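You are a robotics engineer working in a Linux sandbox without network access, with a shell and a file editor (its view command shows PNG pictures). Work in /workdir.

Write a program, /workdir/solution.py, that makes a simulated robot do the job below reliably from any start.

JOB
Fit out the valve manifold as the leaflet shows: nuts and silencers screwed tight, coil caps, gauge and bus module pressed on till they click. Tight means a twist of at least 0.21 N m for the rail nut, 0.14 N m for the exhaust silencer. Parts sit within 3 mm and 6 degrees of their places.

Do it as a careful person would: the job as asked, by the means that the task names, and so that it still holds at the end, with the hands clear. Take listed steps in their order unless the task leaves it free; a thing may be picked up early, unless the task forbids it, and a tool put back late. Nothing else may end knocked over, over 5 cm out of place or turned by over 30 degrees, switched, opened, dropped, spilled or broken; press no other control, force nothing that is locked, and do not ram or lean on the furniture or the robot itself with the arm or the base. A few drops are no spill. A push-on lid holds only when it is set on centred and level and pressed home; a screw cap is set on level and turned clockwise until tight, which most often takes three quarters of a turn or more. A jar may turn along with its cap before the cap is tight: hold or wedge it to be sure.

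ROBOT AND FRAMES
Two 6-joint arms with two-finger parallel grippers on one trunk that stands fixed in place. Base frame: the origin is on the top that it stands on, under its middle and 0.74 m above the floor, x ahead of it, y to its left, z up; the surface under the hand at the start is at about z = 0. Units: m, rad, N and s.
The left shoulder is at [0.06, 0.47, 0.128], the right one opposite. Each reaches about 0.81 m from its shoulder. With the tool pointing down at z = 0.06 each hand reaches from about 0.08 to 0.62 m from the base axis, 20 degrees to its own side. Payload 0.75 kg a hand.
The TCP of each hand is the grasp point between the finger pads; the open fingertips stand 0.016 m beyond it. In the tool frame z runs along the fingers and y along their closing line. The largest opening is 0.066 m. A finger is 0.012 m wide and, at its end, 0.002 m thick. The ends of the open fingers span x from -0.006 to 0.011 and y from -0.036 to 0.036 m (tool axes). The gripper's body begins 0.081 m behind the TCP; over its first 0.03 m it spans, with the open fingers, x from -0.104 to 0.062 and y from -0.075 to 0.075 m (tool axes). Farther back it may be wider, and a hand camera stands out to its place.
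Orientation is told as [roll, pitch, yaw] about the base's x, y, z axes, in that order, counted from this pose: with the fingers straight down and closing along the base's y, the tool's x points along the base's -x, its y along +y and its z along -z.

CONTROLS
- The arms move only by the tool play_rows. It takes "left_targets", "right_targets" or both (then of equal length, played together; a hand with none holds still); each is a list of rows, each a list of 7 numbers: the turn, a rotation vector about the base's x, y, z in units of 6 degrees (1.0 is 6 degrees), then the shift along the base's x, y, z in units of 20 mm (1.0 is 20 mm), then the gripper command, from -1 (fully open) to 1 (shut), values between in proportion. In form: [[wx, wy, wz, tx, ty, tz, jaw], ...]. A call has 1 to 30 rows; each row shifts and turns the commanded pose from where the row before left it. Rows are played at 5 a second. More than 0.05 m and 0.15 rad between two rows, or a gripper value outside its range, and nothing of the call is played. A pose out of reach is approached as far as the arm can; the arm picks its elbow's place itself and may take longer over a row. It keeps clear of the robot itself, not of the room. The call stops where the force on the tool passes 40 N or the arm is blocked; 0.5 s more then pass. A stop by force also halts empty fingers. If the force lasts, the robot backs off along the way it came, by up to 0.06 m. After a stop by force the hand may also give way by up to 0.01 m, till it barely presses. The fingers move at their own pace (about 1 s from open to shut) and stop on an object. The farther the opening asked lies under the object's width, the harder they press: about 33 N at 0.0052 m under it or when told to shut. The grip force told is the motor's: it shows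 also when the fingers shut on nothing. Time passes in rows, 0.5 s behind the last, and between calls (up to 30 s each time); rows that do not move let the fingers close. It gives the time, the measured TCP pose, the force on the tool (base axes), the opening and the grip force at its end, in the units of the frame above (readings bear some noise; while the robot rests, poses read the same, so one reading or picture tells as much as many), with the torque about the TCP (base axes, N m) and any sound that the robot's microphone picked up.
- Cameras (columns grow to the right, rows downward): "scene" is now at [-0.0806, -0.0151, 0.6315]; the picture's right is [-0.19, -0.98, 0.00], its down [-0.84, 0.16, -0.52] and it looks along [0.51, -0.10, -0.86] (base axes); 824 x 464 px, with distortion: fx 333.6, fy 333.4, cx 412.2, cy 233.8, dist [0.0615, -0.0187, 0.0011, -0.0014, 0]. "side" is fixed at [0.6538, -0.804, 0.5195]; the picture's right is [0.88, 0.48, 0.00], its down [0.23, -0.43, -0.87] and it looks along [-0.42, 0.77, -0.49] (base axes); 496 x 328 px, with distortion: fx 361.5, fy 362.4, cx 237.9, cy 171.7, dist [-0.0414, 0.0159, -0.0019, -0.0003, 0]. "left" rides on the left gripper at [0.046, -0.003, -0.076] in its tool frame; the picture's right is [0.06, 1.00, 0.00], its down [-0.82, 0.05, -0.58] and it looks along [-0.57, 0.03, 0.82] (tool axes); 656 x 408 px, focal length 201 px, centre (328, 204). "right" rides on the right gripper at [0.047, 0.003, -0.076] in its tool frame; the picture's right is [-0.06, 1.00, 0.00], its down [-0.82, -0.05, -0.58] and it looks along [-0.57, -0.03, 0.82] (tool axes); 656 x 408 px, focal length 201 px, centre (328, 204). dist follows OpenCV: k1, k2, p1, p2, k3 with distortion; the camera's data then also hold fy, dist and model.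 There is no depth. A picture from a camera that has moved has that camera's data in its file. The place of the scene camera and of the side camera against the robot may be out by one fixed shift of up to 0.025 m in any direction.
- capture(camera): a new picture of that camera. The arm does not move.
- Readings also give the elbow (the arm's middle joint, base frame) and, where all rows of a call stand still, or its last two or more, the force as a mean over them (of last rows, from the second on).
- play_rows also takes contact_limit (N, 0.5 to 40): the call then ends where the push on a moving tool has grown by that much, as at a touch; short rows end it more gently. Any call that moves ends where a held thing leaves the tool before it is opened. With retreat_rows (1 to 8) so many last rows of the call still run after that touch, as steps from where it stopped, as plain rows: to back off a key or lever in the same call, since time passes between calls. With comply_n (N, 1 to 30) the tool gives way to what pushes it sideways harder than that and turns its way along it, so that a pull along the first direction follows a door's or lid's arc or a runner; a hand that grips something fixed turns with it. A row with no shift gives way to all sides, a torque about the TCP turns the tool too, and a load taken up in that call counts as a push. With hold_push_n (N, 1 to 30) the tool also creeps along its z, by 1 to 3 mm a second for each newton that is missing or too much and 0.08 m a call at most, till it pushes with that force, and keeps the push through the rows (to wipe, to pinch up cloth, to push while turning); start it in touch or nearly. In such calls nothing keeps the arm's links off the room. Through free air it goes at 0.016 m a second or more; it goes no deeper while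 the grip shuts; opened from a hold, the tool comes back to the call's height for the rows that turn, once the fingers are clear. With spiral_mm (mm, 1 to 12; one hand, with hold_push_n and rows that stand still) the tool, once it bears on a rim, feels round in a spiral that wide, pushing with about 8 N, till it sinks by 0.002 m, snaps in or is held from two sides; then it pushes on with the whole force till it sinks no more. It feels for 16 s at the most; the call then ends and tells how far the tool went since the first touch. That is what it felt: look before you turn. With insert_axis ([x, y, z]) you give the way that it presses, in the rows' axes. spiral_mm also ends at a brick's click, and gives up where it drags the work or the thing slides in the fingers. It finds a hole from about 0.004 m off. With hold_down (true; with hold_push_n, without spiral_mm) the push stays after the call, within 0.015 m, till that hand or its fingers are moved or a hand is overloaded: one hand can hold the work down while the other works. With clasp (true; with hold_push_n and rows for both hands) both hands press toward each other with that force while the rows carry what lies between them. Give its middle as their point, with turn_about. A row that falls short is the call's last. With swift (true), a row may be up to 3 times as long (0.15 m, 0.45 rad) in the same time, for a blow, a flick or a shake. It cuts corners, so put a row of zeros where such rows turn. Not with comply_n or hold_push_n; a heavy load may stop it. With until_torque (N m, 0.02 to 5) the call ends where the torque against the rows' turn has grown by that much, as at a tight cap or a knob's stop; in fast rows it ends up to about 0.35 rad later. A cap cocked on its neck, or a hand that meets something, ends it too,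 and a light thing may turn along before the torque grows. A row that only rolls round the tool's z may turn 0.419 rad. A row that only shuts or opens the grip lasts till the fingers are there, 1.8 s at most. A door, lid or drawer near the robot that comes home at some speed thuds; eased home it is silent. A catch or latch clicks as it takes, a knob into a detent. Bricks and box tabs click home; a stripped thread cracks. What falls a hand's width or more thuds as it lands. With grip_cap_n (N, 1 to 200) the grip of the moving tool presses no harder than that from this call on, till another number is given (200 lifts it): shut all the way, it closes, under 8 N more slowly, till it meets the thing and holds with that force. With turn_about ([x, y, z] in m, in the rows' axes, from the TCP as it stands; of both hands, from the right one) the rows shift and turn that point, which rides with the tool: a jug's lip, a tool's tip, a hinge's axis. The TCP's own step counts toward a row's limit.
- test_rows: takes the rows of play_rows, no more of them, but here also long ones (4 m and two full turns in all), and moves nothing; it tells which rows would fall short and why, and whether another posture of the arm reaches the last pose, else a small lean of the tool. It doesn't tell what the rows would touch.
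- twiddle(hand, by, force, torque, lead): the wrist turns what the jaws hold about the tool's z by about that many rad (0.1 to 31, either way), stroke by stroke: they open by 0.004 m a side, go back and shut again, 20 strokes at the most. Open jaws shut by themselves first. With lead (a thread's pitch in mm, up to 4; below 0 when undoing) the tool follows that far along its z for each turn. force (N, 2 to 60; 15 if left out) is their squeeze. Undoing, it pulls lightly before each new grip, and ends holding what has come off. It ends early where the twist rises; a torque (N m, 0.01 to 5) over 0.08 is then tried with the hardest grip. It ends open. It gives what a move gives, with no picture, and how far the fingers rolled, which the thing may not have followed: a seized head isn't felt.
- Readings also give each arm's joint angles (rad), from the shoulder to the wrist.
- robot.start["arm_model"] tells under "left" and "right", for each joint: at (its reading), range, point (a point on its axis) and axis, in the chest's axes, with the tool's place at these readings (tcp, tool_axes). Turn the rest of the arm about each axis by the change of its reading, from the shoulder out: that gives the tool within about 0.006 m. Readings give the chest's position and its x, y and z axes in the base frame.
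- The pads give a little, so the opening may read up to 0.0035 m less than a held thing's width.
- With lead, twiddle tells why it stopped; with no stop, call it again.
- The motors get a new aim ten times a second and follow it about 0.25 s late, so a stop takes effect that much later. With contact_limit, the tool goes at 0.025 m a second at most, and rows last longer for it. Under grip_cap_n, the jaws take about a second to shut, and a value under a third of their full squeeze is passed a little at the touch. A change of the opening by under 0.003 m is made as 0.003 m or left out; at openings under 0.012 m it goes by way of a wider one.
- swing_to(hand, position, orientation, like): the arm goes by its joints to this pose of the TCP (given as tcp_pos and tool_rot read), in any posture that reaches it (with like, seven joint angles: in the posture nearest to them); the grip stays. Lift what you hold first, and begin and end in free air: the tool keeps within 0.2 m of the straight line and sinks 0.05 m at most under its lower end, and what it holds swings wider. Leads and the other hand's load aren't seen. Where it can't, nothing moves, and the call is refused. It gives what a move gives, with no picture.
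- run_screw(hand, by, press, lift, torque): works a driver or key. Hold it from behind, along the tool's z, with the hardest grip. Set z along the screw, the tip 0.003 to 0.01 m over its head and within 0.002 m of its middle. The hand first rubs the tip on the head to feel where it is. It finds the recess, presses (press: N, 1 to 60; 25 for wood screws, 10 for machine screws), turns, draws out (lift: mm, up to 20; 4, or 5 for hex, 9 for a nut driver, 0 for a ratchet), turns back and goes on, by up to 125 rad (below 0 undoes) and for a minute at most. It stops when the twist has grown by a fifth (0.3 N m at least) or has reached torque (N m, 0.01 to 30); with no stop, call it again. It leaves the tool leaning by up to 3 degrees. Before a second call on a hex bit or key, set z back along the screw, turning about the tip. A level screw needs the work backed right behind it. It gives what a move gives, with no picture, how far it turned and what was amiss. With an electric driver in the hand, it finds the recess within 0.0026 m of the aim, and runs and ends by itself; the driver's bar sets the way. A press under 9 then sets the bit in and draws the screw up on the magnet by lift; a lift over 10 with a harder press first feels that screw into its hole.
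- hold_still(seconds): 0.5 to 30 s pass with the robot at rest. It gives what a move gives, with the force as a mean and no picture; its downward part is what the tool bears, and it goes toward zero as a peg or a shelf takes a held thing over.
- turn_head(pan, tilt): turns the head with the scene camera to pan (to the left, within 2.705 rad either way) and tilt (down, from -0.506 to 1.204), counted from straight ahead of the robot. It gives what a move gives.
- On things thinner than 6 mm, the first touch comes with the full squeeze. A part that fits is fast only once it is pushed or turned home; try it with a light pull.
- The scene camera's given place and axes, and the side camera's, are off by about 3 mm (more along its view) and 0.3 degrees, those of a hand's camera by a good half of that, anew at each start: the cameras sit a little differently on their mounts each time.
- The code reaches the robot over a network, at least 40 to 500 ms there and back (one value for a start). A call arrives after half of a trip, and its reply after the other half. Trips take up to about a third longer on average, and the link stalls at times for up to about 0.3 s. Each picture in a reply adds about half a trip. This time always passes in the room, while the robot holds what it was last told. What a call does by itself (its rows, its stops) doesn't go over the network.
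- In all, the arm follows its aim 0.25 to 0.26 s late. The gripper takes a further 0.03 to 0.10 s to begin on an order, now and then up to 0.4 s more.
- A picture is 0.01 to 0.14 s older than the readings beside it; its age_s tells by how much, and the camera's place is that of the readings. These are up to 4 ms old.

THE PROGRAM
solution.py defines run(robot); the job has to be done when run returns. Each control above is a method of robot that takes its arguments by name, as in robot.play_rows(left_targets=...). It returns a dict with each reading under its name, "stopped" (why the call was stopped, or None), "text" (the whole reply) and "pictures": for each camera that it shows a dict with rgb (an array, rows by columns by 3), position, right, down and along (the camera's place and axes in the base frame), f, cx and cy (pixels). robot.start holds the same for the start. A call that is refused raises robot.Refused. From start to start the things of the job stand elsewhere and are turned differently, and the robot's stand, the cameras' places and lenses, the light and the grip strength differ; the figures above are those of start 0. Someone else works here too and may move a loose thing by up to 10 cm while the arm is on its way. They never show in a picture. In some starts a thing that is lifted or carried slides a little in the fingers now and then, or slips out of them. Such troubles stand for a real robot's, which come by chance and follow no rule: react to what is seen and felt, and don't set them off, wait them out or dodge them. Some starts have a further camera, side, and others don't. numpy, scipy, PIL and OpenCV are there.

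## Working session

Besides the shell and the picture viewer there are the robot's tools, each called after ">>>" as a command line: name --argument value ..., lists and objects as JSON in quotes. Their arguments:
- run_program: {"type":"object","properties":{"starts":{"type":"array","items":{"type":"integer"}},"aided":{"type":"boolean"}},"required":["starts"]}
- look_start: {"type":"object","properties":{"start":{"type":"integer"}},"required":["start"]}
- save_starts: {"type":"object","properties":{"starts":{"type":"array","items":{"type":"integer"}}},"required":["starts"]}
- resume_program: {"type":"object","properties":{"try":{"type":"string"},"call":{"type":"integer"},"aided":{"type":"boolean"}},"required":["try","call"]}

Start 0 reads:
clock: 0.0
left_tcp_pos: [0.3409, 0.0974, 0.2471]
left_tool_rot: [0.01, 0.009, -0.002]
left_contact_force: [0.3, 0.3, 0.0]
left_ft_torque: [-0.03, 0.05, 0.02]
left_opening: 0.066
left_finger_force: 0.1
left_joint angles: [0.925, 0.424, 0.0, 0.913, 0.0, 1.819, 0.922]
left_elbow: [0.167, 0.328, 0.3769]
right_tcp_pos: [0.3446, -0.2383, 0.2488]
right_tool_rot: [-0.009, 0.009, 0.0]
right_contact_force: [-0.1, -1.2, 0.2]
right_ft_torque: [0.03, -0.04, 0.0]
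right_opening: 0.066
right_finger_force: 0.0
right_joint angles: [0.684, 0.037, 0.0, 1.459, -0.002, 1.66, 0.682]
right_elbow: [0.114, -0.426, 0.4259]
chest position: [0.0002, 0.0, 0.1281]
chest axes: [[1.0, 0.0, 0.0], [0.0, 1.0, 0.0], [0.0, 0.0, 1.0]]
head pan, tilt: [-0.188, 1.028]
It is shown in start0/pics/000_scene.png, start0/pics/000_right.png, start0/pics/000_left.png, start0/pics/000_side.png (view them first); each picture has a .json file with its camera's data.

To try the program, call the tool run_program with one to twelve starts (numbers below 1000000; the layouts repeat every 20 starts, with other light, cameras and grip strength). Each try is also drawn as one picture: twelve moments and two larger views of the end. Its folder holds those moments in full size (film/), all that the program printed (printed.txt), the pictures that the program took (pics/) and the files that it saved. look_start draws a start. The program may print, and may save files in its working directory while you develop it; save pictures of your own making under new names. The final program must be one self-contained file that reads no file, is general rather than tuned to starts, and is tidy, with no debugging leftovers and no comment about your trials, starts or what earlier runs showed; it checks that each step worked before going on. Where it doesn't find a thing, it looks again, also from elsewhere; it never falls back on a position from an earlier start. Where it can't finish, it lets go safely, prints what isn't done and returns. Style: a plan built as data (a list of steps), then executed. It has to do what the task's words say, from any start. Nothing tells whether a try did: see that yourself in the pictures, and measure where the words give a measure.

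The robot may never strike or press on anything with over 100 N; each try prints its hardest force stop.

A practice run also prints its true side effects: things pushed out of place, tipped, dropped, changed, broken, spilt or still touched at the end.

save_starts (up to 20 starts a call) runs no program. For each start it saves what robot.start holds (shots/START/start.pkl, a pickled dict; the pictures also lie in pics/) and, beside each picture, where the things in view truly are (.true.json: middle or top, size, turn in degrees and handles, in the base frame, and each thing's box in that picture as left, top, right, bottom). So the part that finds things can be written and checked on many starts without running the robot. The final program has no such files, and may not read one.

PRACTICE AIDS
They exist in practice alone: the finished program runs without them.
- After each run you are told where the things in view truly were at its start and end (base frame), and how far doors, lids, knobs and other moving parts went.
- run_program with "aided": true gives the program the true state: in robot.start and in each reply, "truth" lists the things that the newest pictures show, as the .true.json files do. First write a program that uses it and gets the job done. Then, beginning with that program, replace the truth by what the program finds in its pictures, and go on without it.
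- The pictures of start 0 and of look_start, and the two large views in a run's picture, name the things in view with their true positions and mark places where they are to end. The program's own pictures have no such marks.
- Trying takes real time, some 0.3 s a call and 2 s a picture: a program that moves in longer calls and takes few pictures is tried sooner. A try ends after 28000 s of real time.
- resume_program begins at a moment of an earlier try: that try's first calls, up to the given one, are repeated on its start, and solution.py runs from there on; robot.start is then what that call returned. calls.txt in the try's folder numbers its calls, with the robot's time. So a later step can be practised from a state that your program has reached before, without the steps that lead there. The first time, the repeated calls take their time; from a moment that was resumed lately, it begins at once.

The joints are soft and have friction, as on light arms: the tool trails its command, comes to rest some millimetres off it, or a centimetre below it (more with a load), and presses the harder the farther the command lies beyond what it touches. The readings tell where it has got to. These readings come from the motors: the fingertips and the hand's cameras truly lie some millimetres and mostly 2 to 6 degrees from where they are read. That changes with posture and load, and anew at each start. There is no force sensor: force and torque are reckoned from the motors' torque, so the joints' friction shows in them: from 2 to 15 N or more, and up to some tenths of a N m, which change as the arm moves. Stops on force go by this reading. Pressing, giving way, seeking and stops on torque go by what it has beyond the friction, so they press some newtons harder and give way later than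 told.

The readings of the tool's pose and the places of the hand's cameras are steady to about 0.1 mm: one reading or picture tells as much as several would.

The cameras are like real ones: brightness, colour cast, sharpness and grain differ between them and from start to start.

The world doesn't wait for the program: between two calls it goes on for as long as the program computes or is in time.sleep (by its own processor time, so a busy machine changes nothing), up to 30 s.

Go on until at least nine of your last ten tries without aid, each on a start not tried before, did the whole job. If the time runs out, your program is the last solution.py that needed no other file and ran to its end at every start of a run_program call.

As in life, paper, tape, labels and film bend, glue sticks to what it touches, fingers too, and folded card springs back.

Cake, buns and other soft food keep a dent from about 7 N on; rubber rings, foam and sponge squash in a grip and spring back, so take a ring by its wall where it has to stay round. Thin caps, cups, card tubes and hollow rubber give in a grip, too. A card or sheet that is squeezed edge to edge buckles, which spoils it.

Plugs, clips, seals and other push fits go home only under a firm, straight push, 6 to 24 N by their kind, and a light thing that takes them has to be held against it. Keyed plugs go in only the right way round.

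```bash
cd /workdir; ls -laR . | head -50; for f in start0/pics/*.json; do echo $f; cat $f; echo; done; nproc; free -g; python3 --version; pip list 2>/dev/null
```

```text
.:
total 16
drwxr-xr-x  4 agent agent 4096 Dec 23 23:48 .
drwxr-xr-x 22 root  root  4096 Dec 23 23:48 ..
drwxr-xr-x  2 agent agent 4096 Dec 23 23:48 pics
drwxr-xr-x  3 agent agent 4096 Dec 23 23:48 start0

./pics:
total 8
drwxr-xr-x 2 agent agent 4096 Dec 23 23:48 .
drwxr-xr-x 4 agent agent 4096 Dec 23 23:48 ..

./start0:
total 12
drwxr-xr-x 3 agent agent 4096 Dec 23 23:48 .
drwxr-xr-x 4 agent agent 4096 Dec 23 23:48 ..
drwxr-xr-x 2 agent agent 4096 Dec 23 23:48 pics

./start0/pics:
total 1676
drwxr-xr-x 2 agent agent   4096 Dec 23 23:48 .
drwxr-xr-x 3 agent agent   4096 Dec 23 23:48 ..
-rw-r--r-- 1 agent agent    198 Jan  1  1970 000_left.json
-rw-r--r-- 1 agent agent 424489 Jan  1  1970 000_left.png
-rw-r--r-- 1 agent agent    201 Jan  1  1970 000_right.json
-rw-r--r-- 1 agent agent 420443 Jan  1  1970 000_right.png
-rw-r--r-- 1 agent agent    280 Jan  1  1970 000_scene.json
-rw-r--r-- 1 agent agent 561062 Jan  1  1970 000_scene.png
-rw-r--r-- 1 agent agent    275 Jan  1  1970 000_side.json
-rw-r--r-- 1 agent agent 280831 Jan  1  1970 000_side.png
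start0/pics/000_left.json
{"position": [0.2948, 0.0939, 0.3237], "right": [-0.0572, 0.9984, 0.0095], "down": [0.8217, 0.0417, 0.5685], "along": [0.5671, 0.0403, -0.8226], "f": 200.7, "cx": 328.0, "cy": 204.0, "age_s": 0.043}
start0/pics/000_right.json
{"position": [0.2986, -0.2354, 0.3252], "right": [0.0594, 0.9982, -0.0121], "down": [0.8214, -0.0419, 0.5689], "along": [0.5674, -0.0438, -0.8223], "f": 200.7, "cx": 328.0, "cy": 204.0, "age_s": 0.029}
start0/pics/000_scene.json
{"position": [-0.0806, -0.0151, 0.6315], "right": [-0.1874, -0.9823, 0.0], "down": [-0.8408, 0.1604, -0.5171], "along": [0.5079, -0.0969, -0.8559], "f": 333.6, "cx": 412.2, "cy": 233.8, "fy": 333.4, "dist": [0.0615, -0.0187, 0.0011, -0.0014, 0], "model": "radial", "age_s": 0.033}
start0/pics/000_side.json
{"position": [0.6538, -0.804, 0.5195], "right": [0.8794, 0.4761, 0.0], "down": [0.231, -0.4267, -0.8744], "along": [-0.4163, 0.7689, -0.4853], "f": 361.5, "cx": 237.9, "cy": 171.7, "fy": 362.4, "dist": [-0.0414, 0.0159, -0.0019, -0.0003, 0], "model": "radial", "age_s": 0.05}
2
               total        used        free      shared  buff/cache   available
Mem:               3           0           3           0           0           3
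Swap:              0           0           0
Python 3.13.15
```

View /workdir/start0/pics/000_scene.png

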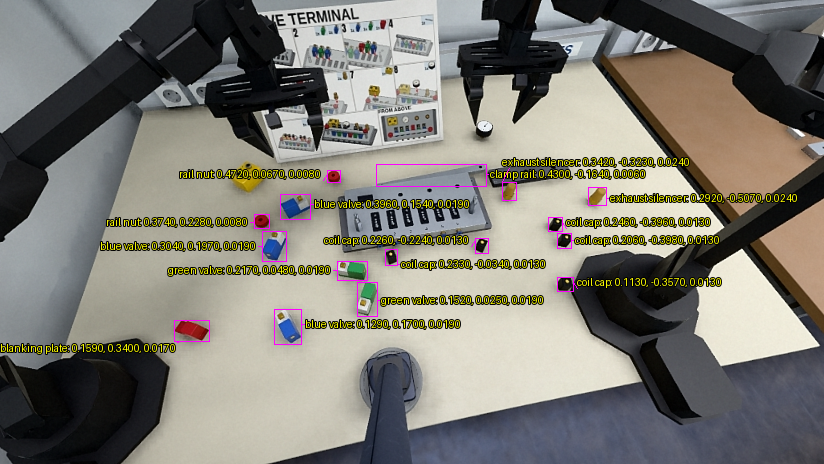

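View /workdir/start0/pics/000_right.png

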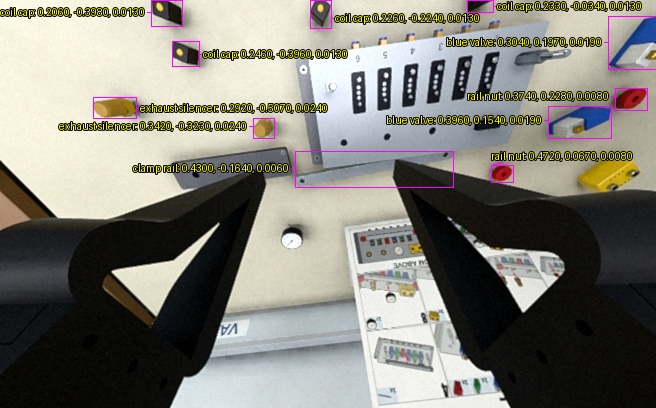

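View /workdir/start0/pics/000_left.png

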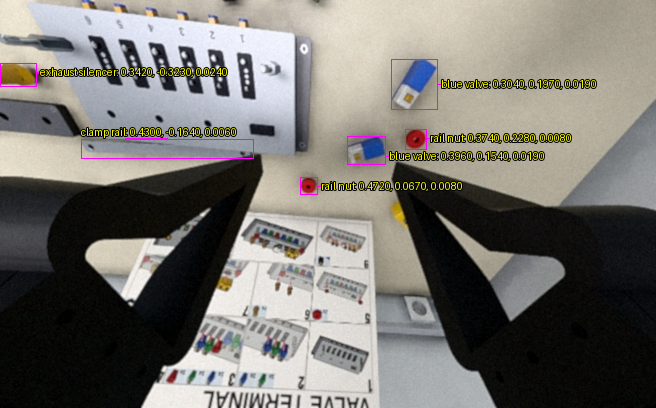

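View /workdir/start0/pics/000_side.png

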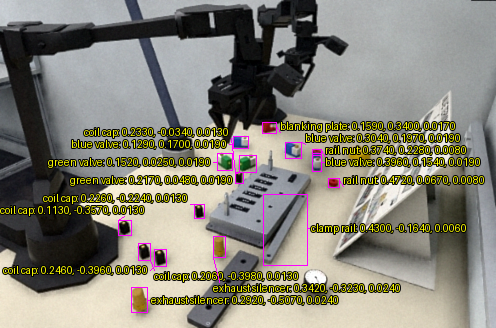

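>>> save_starts --starts '[0,1,2,3,4,5,6,7,8,9,10,11,12,13,14,15,16,17,18,19]'

```text
shots/0: start.pkl, pics/000_scene.true.json, pics/000_right.true.json, pics/000_left.true.json, pics/000_side.true.json
shots/1: start.pkl, pics/000_scene.true.json, pics/000_right.true.json, pics/000_left.true.json, pics/000_side.true.json
shots/2: start.pkl, pics/000_scene.true.json, pics/000_right.true.json, pics/000_left.true.json, pics/000_side.true.json
shots/3: start.pkl, pics/000_scene.true.json, pics/000_right.true.json, pics/000_left.true.json, pics/000_side.true.json
shots/4: start.pkl, pics/000_scene.true.json, pics/000_right.true.json, pics/000_left.true.json, pics/000_side.true.json
shots/5: start.pkl, pics/000_scene.true.json, pics/000_right.true.json, pics/000_left.true.json, pics/000_side.true.json
shots/6: start.pkl, pics/000_scene.true.json, pics/000_right.true.json, pics/000_left.true.json, pics/000_side.true.json
shots/7: start.pkl, pics/000_scene.true.json, pics/000_right.true.json, pics/000_left.true.json, pics/000_side.true.json
shots/8: start.pkl, pics/000_scene.true.json, pics/000_right.true.json, pics/000_left.true.json, pics/000_side.true.json
shots/9: start.pkl, pics/000_scene.true.json, pics/000_right.true.json, pics/000_left.true.json, pics/000_side.true.json
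shots/10: start.pkl, pics/000_scene.true.json, pics/000_right.true.json, pics/000_left.true.json, pics/000_side.true.json
shots/11: start.pkl, pics/000_scene.true.json, pics/000_right.true.json, pics/000_left.true.json, pics/000_side.true.json
shots/12: start.pkl, pics/000_scene.true.json, pics/000_right.true.json, pics/000_left.true.json, pics/000_side.true.json
shots/13: start.pkl, pics/000_scene.true.json, pics/000_right.true.json, pics/000_left.true.json, pics/000_side.true.json
shots/14: start.pkl, pics/000_scene.true.json, pics/000_right.true.json, pics/000_left.true.json, pics/000_side.true.json
shots/15: start.pkl, pics/000_scene.true.json, pics/000_right.true.json, pics/000_left.true.json, pics/000_side.true.json
shots/16: start.pkl, pics/000_scene.true.json, pics/000_right.true.json, pics/000_left.true.json, pics/000_side.true.json
shots/17: start.pkl, pics/000_scene.true.json, pics/000_right.true.json, pics/000_left.true.json, pics/000_side.true.json
shots/18: start.pkl, pics/000_scene.true.json, pics/000_right.true.json, pics/000_left.true.json, pics/000_side.true.json
shots/19: start.pkl, pics/000_scene.true.json, pics/000_right.true.json, pics/000_left.true.json, pics/000_side.true.json
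```

View /workdir/v/a.png

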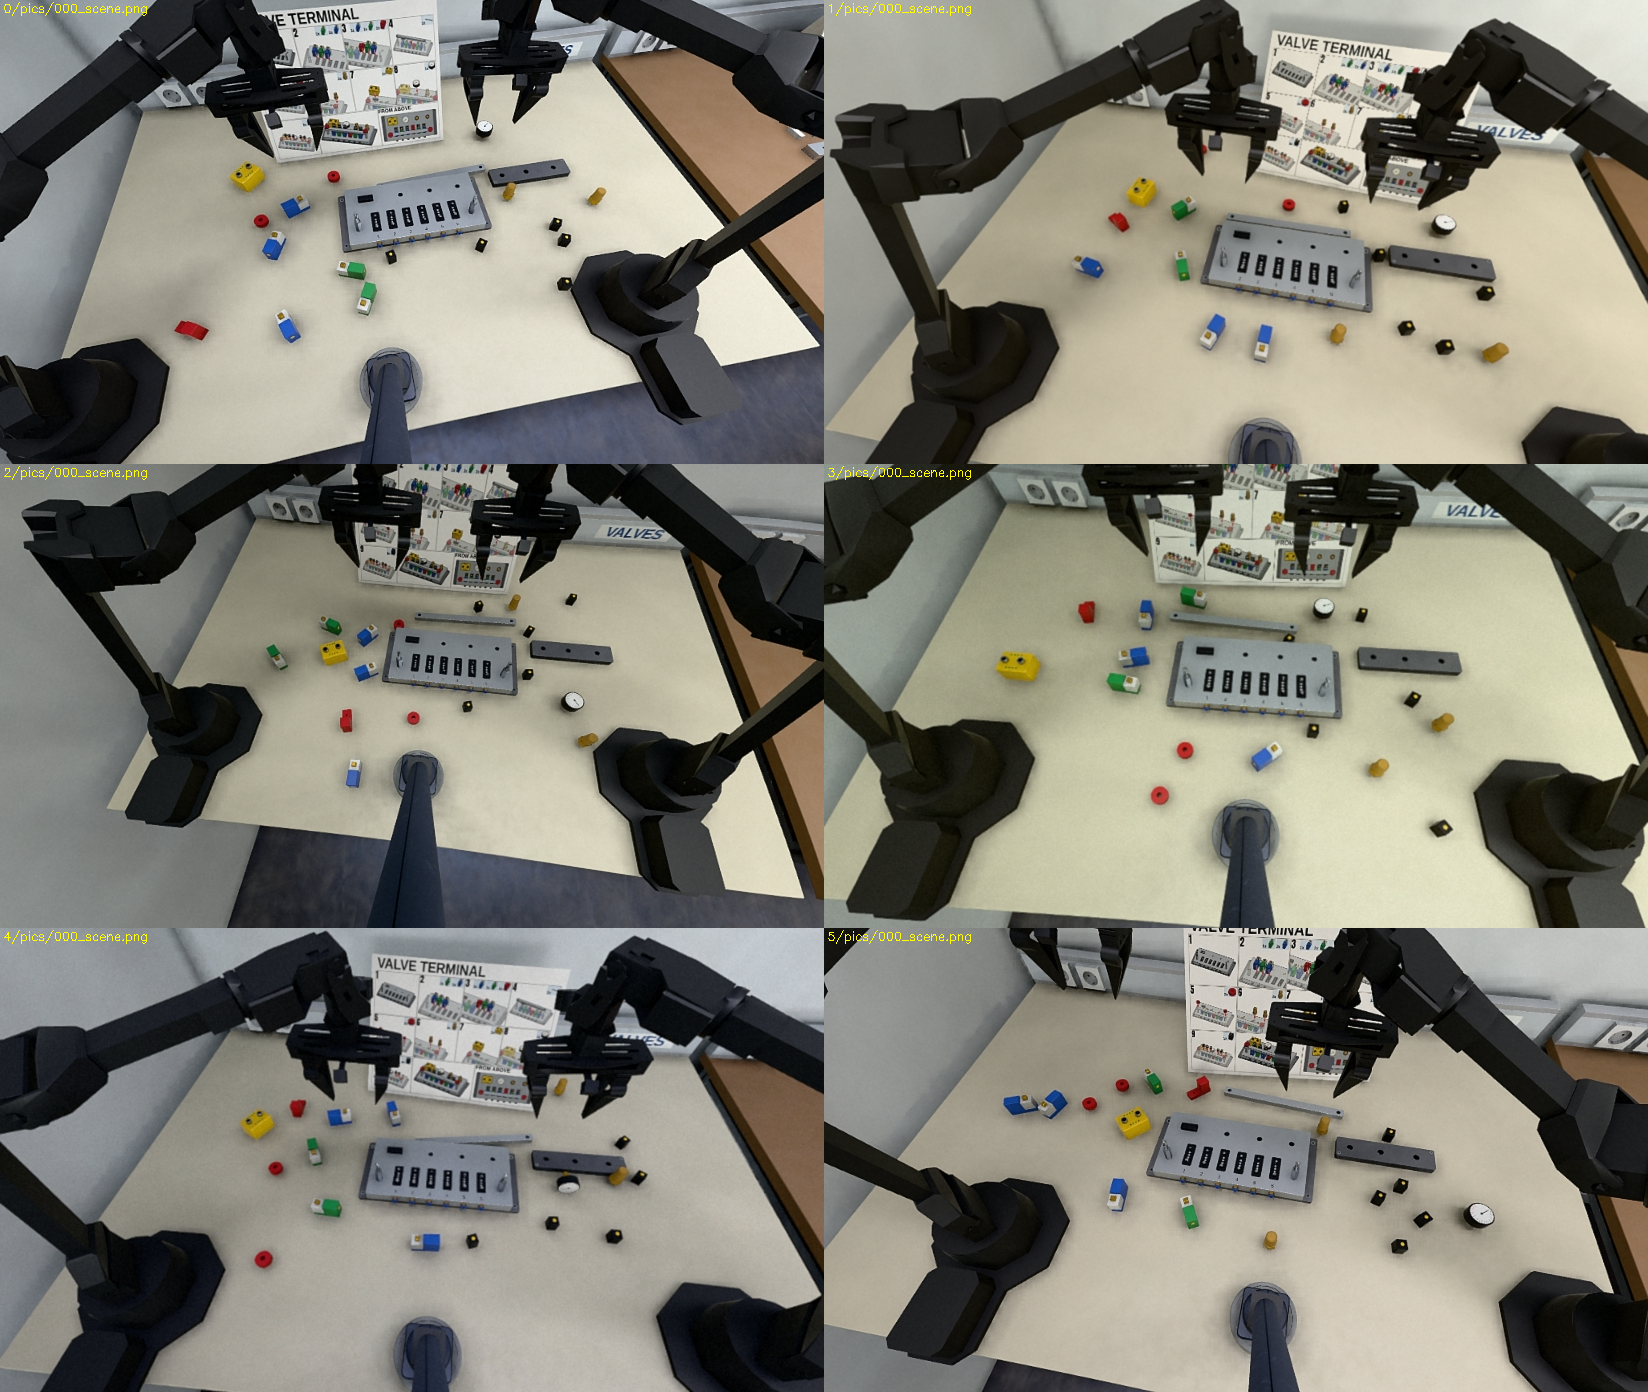

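View /workdir/v/b.png

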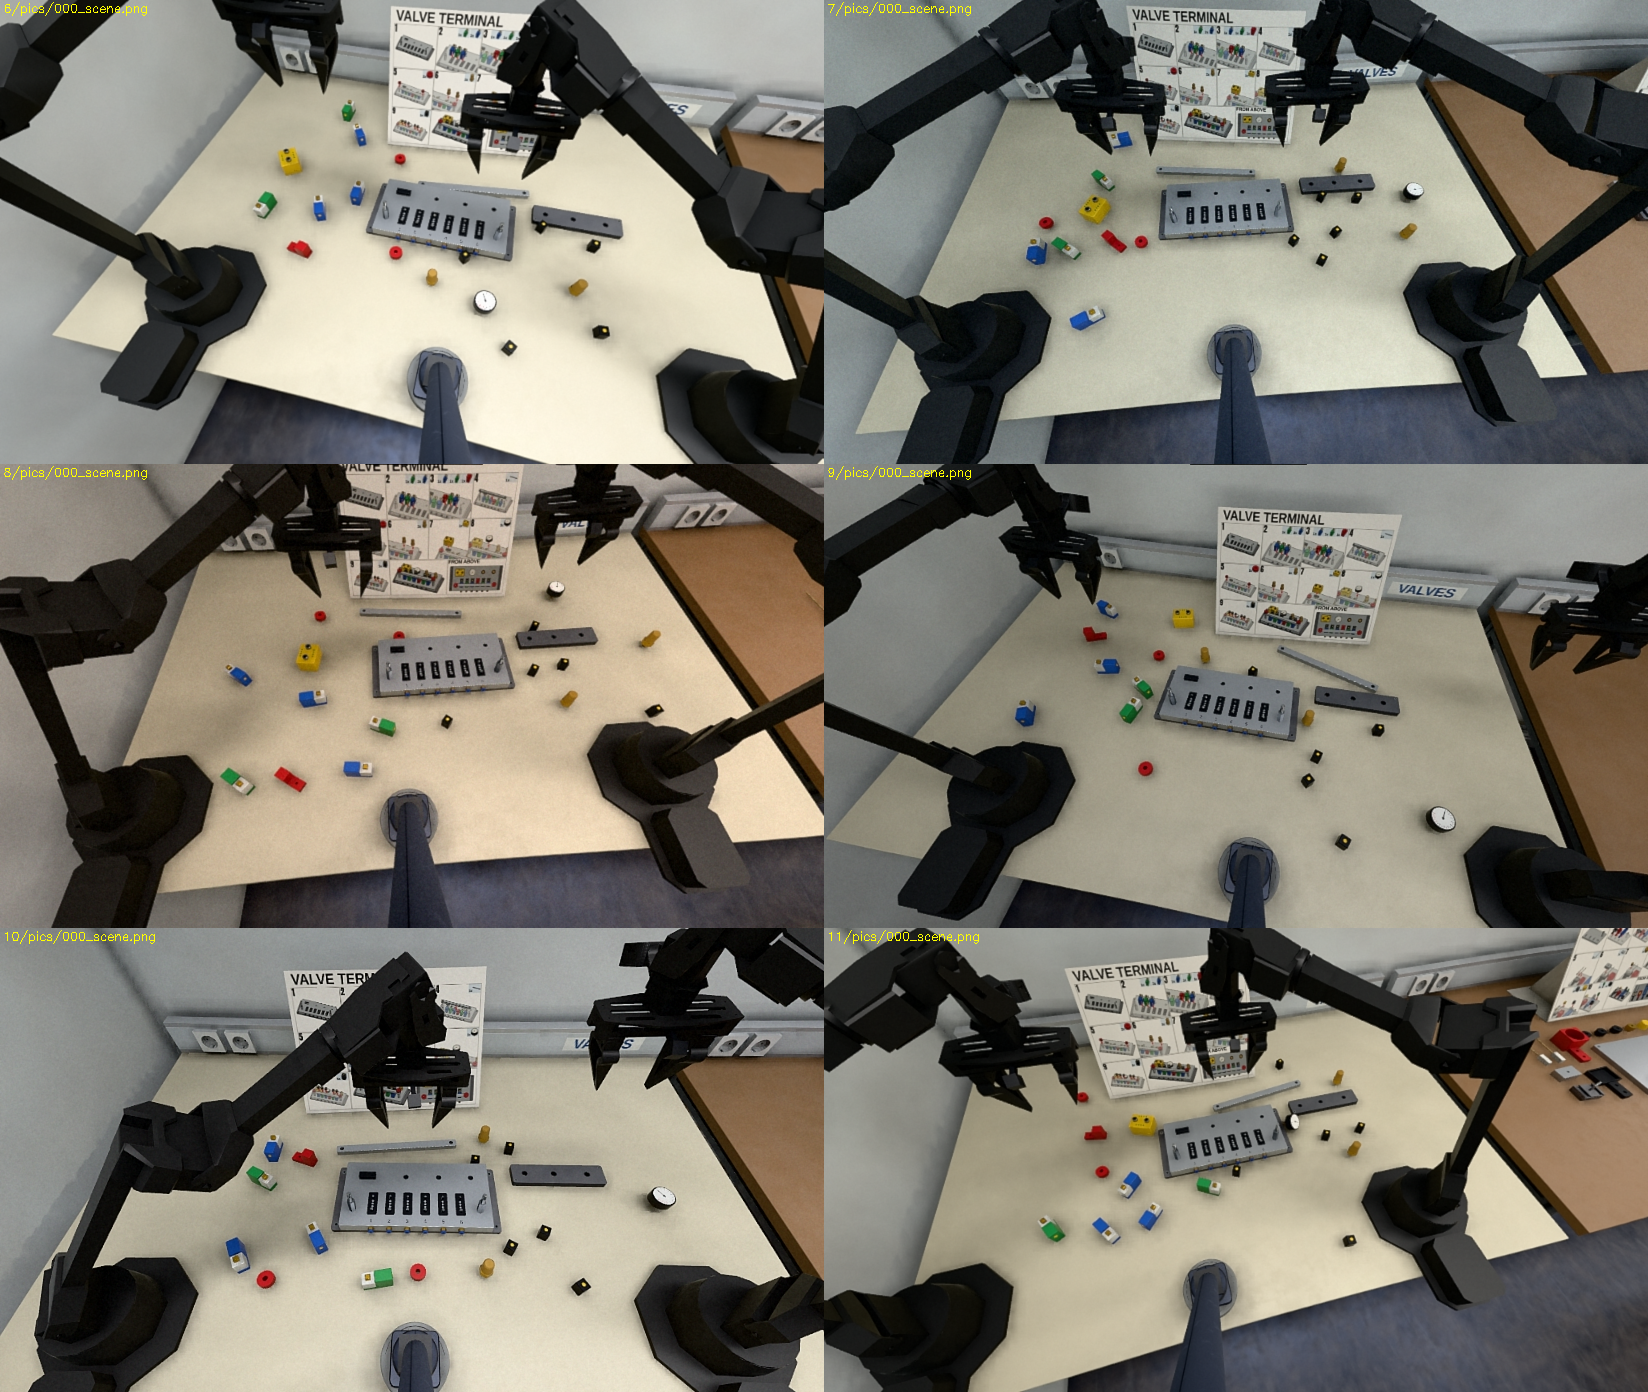

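View /workdir/v/c.png

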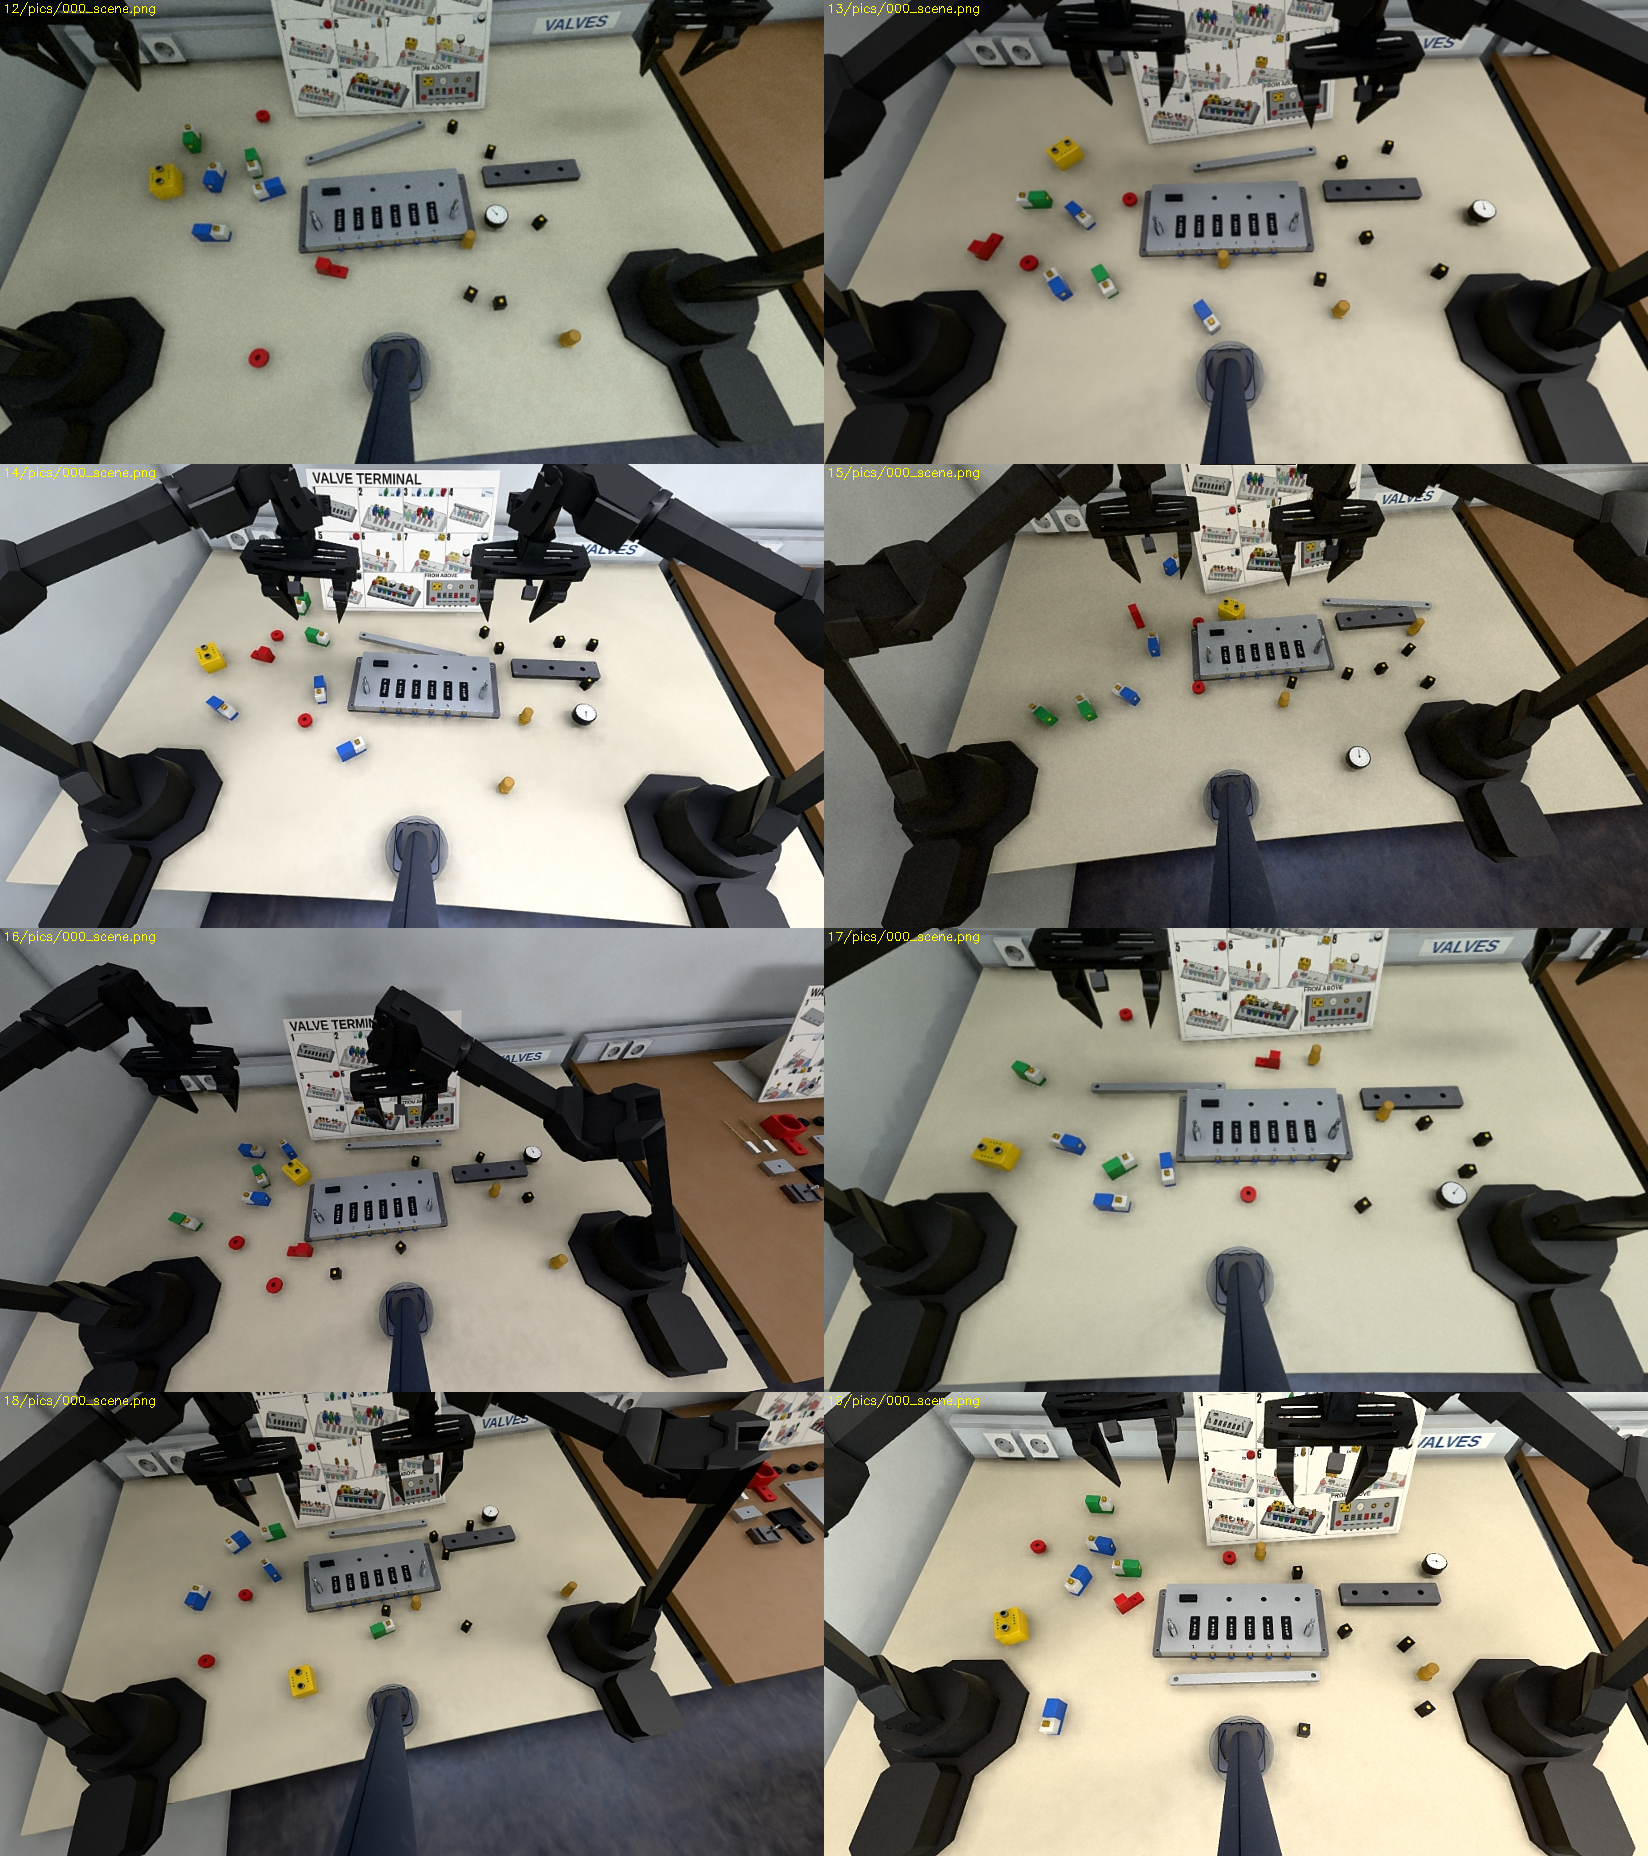

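```bash
cd /workdir; python3 -c "
import json,glob,collections
names=collections.defaultdict(list)
for s in range(20):
    seen={}
    for f in glob.glob(f'shots/{s}/pics/*.true.json'):
        d=json.load(open(f))
        if set(d)!={'time_s','things'}: print(d.keys())
        for t in d['things']:
            seen[(t['name'],tuple(t.get('centre',t.get('top',[]))))]=t
    for k,t in seen.items(): names[k[0]].append((s,t))
import numpy as np
for n,l in names.items():
    c=np.array([t['centre'] for s,t in l]); print(n,len(l),c.min(0),c.max(0),l[0][1], set(t['tilt'] for s,t in l))
for s,t in names['clamp rail']: print(s,t['centre'],t['yaw'])
"; ls shots/*/pics/000_side.png | wc -l
```

```text
blue valve 60 [-0.007 -0.028  0.019] [0.629 0.57  0.019] {'name': 'blue valve', 'centre': [0.396, 0.154, 0.019], 'size': [0.02, 0.052, 0.038], 'yaw': -156.0, 'tilt': 0, 'foot_top_z': [0.0, 0.038], 'box': [347, 136, 385, 164]} {0}
green valve 40 [ 0.097 -0.036  0.019] [0.641 0.472 0.019] {'name': 'green valve', 'centre': [0.152, 0.025, 0.019], 'size': [0.02, 0.052, 0.038], 'yaw': 63.0, 'tilt': 0, 'foot_top_z': [0.0, 0.038]} {0}
blanking plate 20 [ 0.093 -0.068  0.017] [0.667 0.499 0.017] {'name': 'blanking plate', 'centre': [0.159, 0.34, 0.017], 'size': [0.02, 0.052, 0.034], 'yaw': -28.0, 'tilt': 0, 'foot_top_z': [0.0, 0.034]} {0}
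clamp rail 20 [ 0.125 -0.411  0.006] [0.515 0.155 0.006] {'name': 'clamp rail', 'centre': [0.43, -0.164, 0.006], 'size': [0.268, 0.018, 0.012], 'yaw': -87.0, 'tilt': 0, 'foot_top_z': [0.0, 0.012], 'box': [81, 139, 253, 158]} {0}
coil cap 100 [ 0.024 -0.536  0.013] [0.571 0.138 0.013] {'name': 'coil cap', 'centre': [0.246, -0.396, 0.013], 'size': [0.018, 0.018, 0.025], 'yaw': -30.0, 'tilt': 0, 'foot_top_z': [0.0, 0.025]} {0}
rail nut 40 [ 0.04  -0.018  0.008] [0.643 0.435 0.008] {'name': 'rail nut', 'centre': [0.374, 0.228, 0.008], 'size': [0.028, 0.028, 0.016], 'yaw': 166.0, 'tilt': 0, 'foot_top_z': [0.0, 0.016], 'box': [405, 129, 426, 149]} {0}
exhaust silencer 40 [ 0.02  -0.602  0.024] [0.622 0.187 0.024] {'name': 'exhaust silencer', 'centre': [0.342, -0.323, 0.024], 'size': [0.022, 0.025, 0.047], 'yaw': -80.0, 'tilt': 0, 'foot_top_z': [0.0, 0.047], 'box': [0, 63, 36, 86]} {0}
0 [0.43, -0.164, 0.006] -87.0
1 [0.439, 0.01, 0.006] -90.0
2 [0.426, -0.08, 0.006] 92.0
3 [0.419, 0.053, 0.006] -93.0
4 [0.443, -0.072, 0.006] -81.0
5 [0.448, 0.021, 0.006] -95.0
6 [0.442, -0.006, 0.006] -84.0
7 [0.468, 0.047, 0.006] -96.0
8 [0.515, -0.041, 0.006] 84.0
9 [0.49, -0.121, 0.006] 69.0
10 [0.422, 0.045, 0.006] -85.0
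11 [0.47, -0.227, 0.006] -82.0
12 [0.466, 0.029, 0.006] -72.0
13 [0.439, -0.065, 0.006] -81.0
14 [0.452, 0.036, 0.006] -103.0
15 [0.447, -0.411, 0.006] 81.0
16 [0.418, -0.005, 0.006] -93.0
17 [0.385, 0.155, 0.006] 90.0
18 [0.487, -0.041, 0.006] -92.0
19 [0.125, -0.007, 0.006] -88.0
20
```

>>> look_start --start 9

```text
clock: 0.0
left_tcp_pos: [0.3739, 0.3963, 0.2488]
left_tool_rot: [0.004, 0.01, 0.0]
left_contact_force: [0.5, 0.4, 1.7]
left_ft_torque: [-0.04, 0.02, -0.02]
left_opening: 0.066
left_finger_force: 0.1
left_joint angles: [0.232, -0.113, 0.0, 1.632, -0.002, 1.635, 0.23]
left_elbow: [0.0851, 0.464, 0.4329]
right_tcp_pos: [0.3961, -0.4697, 0.2045]
right_tool_rot: [-0.002, 0.01, -0.002]
right_contact_force: [0.5, 0.7, 0.7]
right_ft_torque: [-0.01, 0.0, 0.0]
right_opening: 0.066
right_finger_force: 0.0
right_joint angles: [0.002, -0.066, 0.0, 1.728, -0.002, 1.491, 0.002]
right_elbow: [0.099, -0.47, 0.4311]
chest position: [-0.0, 0.0, 0.1279]
chest axes: [[1.0, 0.0, 0.0], [0.0, 1.0, 0.0], [0.0, 0.0, 1.0]]
head pan, tilt: [0.185, 0.967]
pictures: runs/002_start9/pics/000_scene.png, runs/002_start9/pics/000_right.png, runs/002_start9/pics/000_left.png, runs/002_start9/pics/000_side.png
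```

```bash
cd /workdir; mkdir -p dev; cat > dev/geo.py <<'E'
import numpy as np, cv2, pickle, json
def load(s): return pickle.load(open(f'/workdir/shots/{s}/start.pkl','rb'))
def loadpic(path):
    p=json.load(open(path.replace('.png','.json'))); p['rgb']=cv2.imread(path)[:,:,::-1].copy(); return p
def KD(p):
    return np.array([[p['f'],0,p['cx']],[0,p.get('fy',p['f']),p['cy']],[0,0,1.]]), np.array(p.get('dist',np.zeros(5)),float)
def RC(p): return np.array([p['right'],p['down'],p['along']]).T, np.array(p['position'])
def back(p,uv,z=0):
    K,D=KD(p); R,C=RC(p)
    n=cv2.undistortPoints(np.array(uv,float).reshape(-1,1,2),K,D).reshape(-1,2)
    d=np.c_[n,np.ones(len(n))]@R.T
    return C+d*((z-C[2])/d[:,2:3])
def proj(p,X):
    K,D=KD(p); R,C=RC(p)
    Xc=(np.array(X,float).reshape(-1,3)-C)@R
    return cv2.projectPoints(Xc,np.zeros(3),np.zeros(3),K,D)[0].reshape(-1,2)
E
cd dev; python3 -c "
from geo import *
np.set_printoptions(precision=3,suppress=True)
p=load(0)['pictures']['scene']
print(back(p,[(275,163),(443,141),(342,253),(492,228),(339,196),(474,176),(484,133),(247,180)]))
print(back(p,[(347,192),(470,172),(486,224),(351,245)],0.03))
p=load(9)['pictures']['scene']
im=p['rgb'][35:185,380:590,::-1]
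cv2.imwrite('../v/a.png',cv2.resize(im,None,fx=5,fy=5,interpolation=cv2.INTER_CUBIC))
"
```

```text
[[ 0.562  0.211  0.   ]
 [ 0.561 -0.221  0.   ]
 [ 0.275  0.069  0.   ]
 [ 0.276 -0.264  0.   ]
 [ 0.429  0.064  0.   ]
 [ 0.429 -0.267  0.   ]
 [ 0.569 -0.335  0.   ]
 [ 0.518  0.276  0.   ]]
[[ 0.413  0.041  0.03 ]
 [ 0.419 -0.25   0.03 ]
 [ 0.271 -0.243  0.03 ]
 [ 0.273  0.046  0.03 ]]
```

View /workdir/v/a.png

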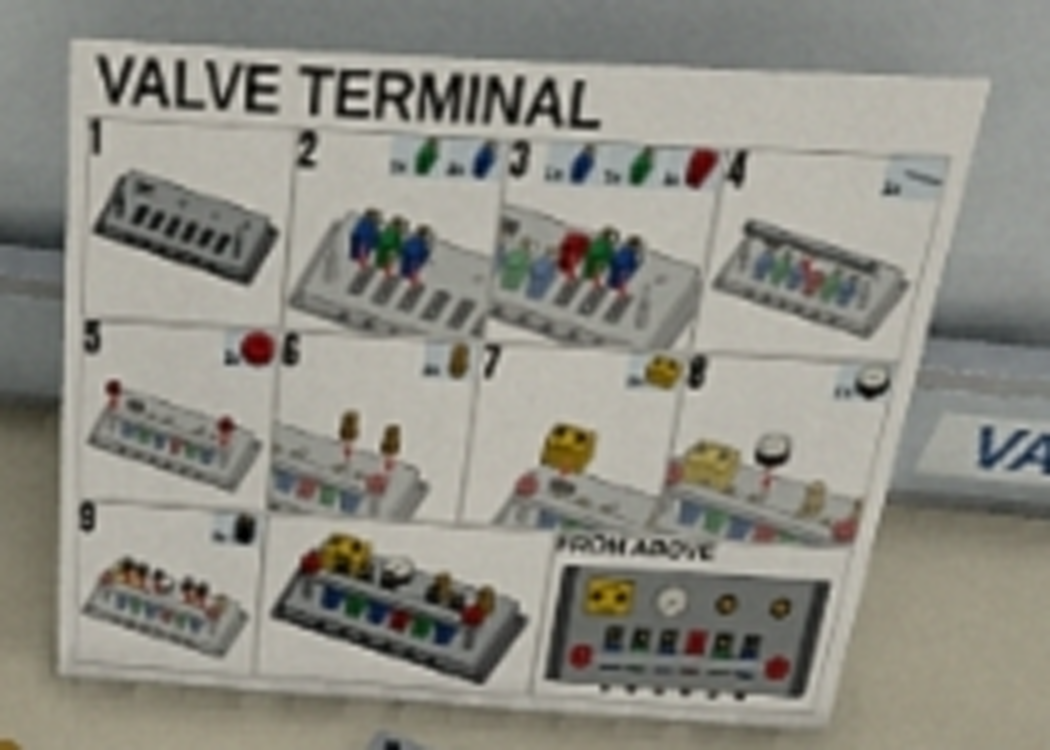

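```bash
cd /workdir; cat > dev/exlib.py <<'E'
import numpy as np, cv2, pickle, json, time
from scipy.spatial.transform import Rotation as Rot
np.set_printoptions(precision=4,suppress=True,linewidth=200)
R0=np.diag([-1.,1,-1])
def rpy(r,p,y): return Rot.from_euler('xyz',[r,p,y]).as_matrix()@R0
class Arm:
    def __init__(s,robot,h):
        s.r=robot; s.h=h; s.last=robot.start; s.p=s.pos(); s.R=s.rot(); s.jaw=-1
    def pos(s): return np.array(s.last[s.h+'_tcp_pos'])
    def rot(s): return rpy(*s.last[s.h+'_tool_rot'])
    def show(s,tag=''):
        o=s.last;h=s.h
        print(tag,h,'t',o['clock'],'cmd',s.p,'err',(s.pos()-s.p)*1e3,'rerr',np.degrees(Rot.from_matrix(s.rot()@s.R.T).as_rotvec()).round(2),'F',o[h+'_contact_force'],'T',o[h+'_ft_torque'],'op',o[h+'_opening'],o[h+'_finger_force'],o['stopped'],list(o.get('pictures',{})))
    def go(s,p=None,R=None,jaw=None,step=0.03,extra=0,**kw):
        p=s.p if p is None else np.array(p,float); R=s.R if R is None else R
        if jaw is not None: s.jaw=jaw
        w=Rot.from_matrix(R@s.R.T).as_rotvec(); d=p-s.p
        n=max(1,int(np.ceil(max(np.linalg.norm(d)/step,np.linalg.norm(w)/0.14))))
        rows=[list(w/n/np.radians(6))+list(d/n/0.02)+[s.jaw]]*n+[[0]*6+[s.jaw]]*extra
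        while rows:
            s.last=s.r.play_rows(**{s.h+'_targets':[[float(x) for x in r] for r in rows[:30]]},**kw); rows=rows[30:]
        s.p=p;s.R=R
        s.show()
        return s.last
E
cat dev/exlib.py - > solution.py <<'E'
def run(robot):
    import os
    print(os.getcwd(),os.listdir('.'))
    print([a for a in dir(robot) if not a.startswith('_')])
    print(robot.start.get('truth'))
    L=Arm(robot,'left');R=Arm(robot,'right')
    o=L.go([0.3,0.45,0.3],rpy(0,0,0)); print(o['text']); print(list(o))
    R.go([0.3,-0.45,0.3],rpy(0,0,0))
    o=robot.capture(camera='scene'); print(o['text']); print(list(o))
    R.go([0.3,-0.45,0.3],rpy(0,0,0))
    R.go([0.3,-0.45,0.3],rpy(0,0,0))
    for y in (-0.2,-0.1,0.0):
        for x in (0.33,0.42):
            R.go([x,y,0.11],rpy(0,0,0))
            o=robot.capture(camera='right')
    print(o.get('truth'))
    for y in (-0.15,-0.05,0.05):
        for x,z in ((0.56,0.13),(0.59,0.2),(0.60,0.26)):
            R.go([x,y,z],rpy(0,-0.3,0))
            o=robot.capture(camera='right')
    R.go([0.3,-0.45,0.3],rpy(0,0,0))
    for y in (0.15,0.05):
        for x,z in ((0.56,0.13),(0.59,0.2),(0.60,0.26)):
            L.go([x,y,z],rpy(0,-0.3,0))
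            o=robot.capture(camera='left')
    print(o.get('truth'))
E
```

```text
(no output)
```

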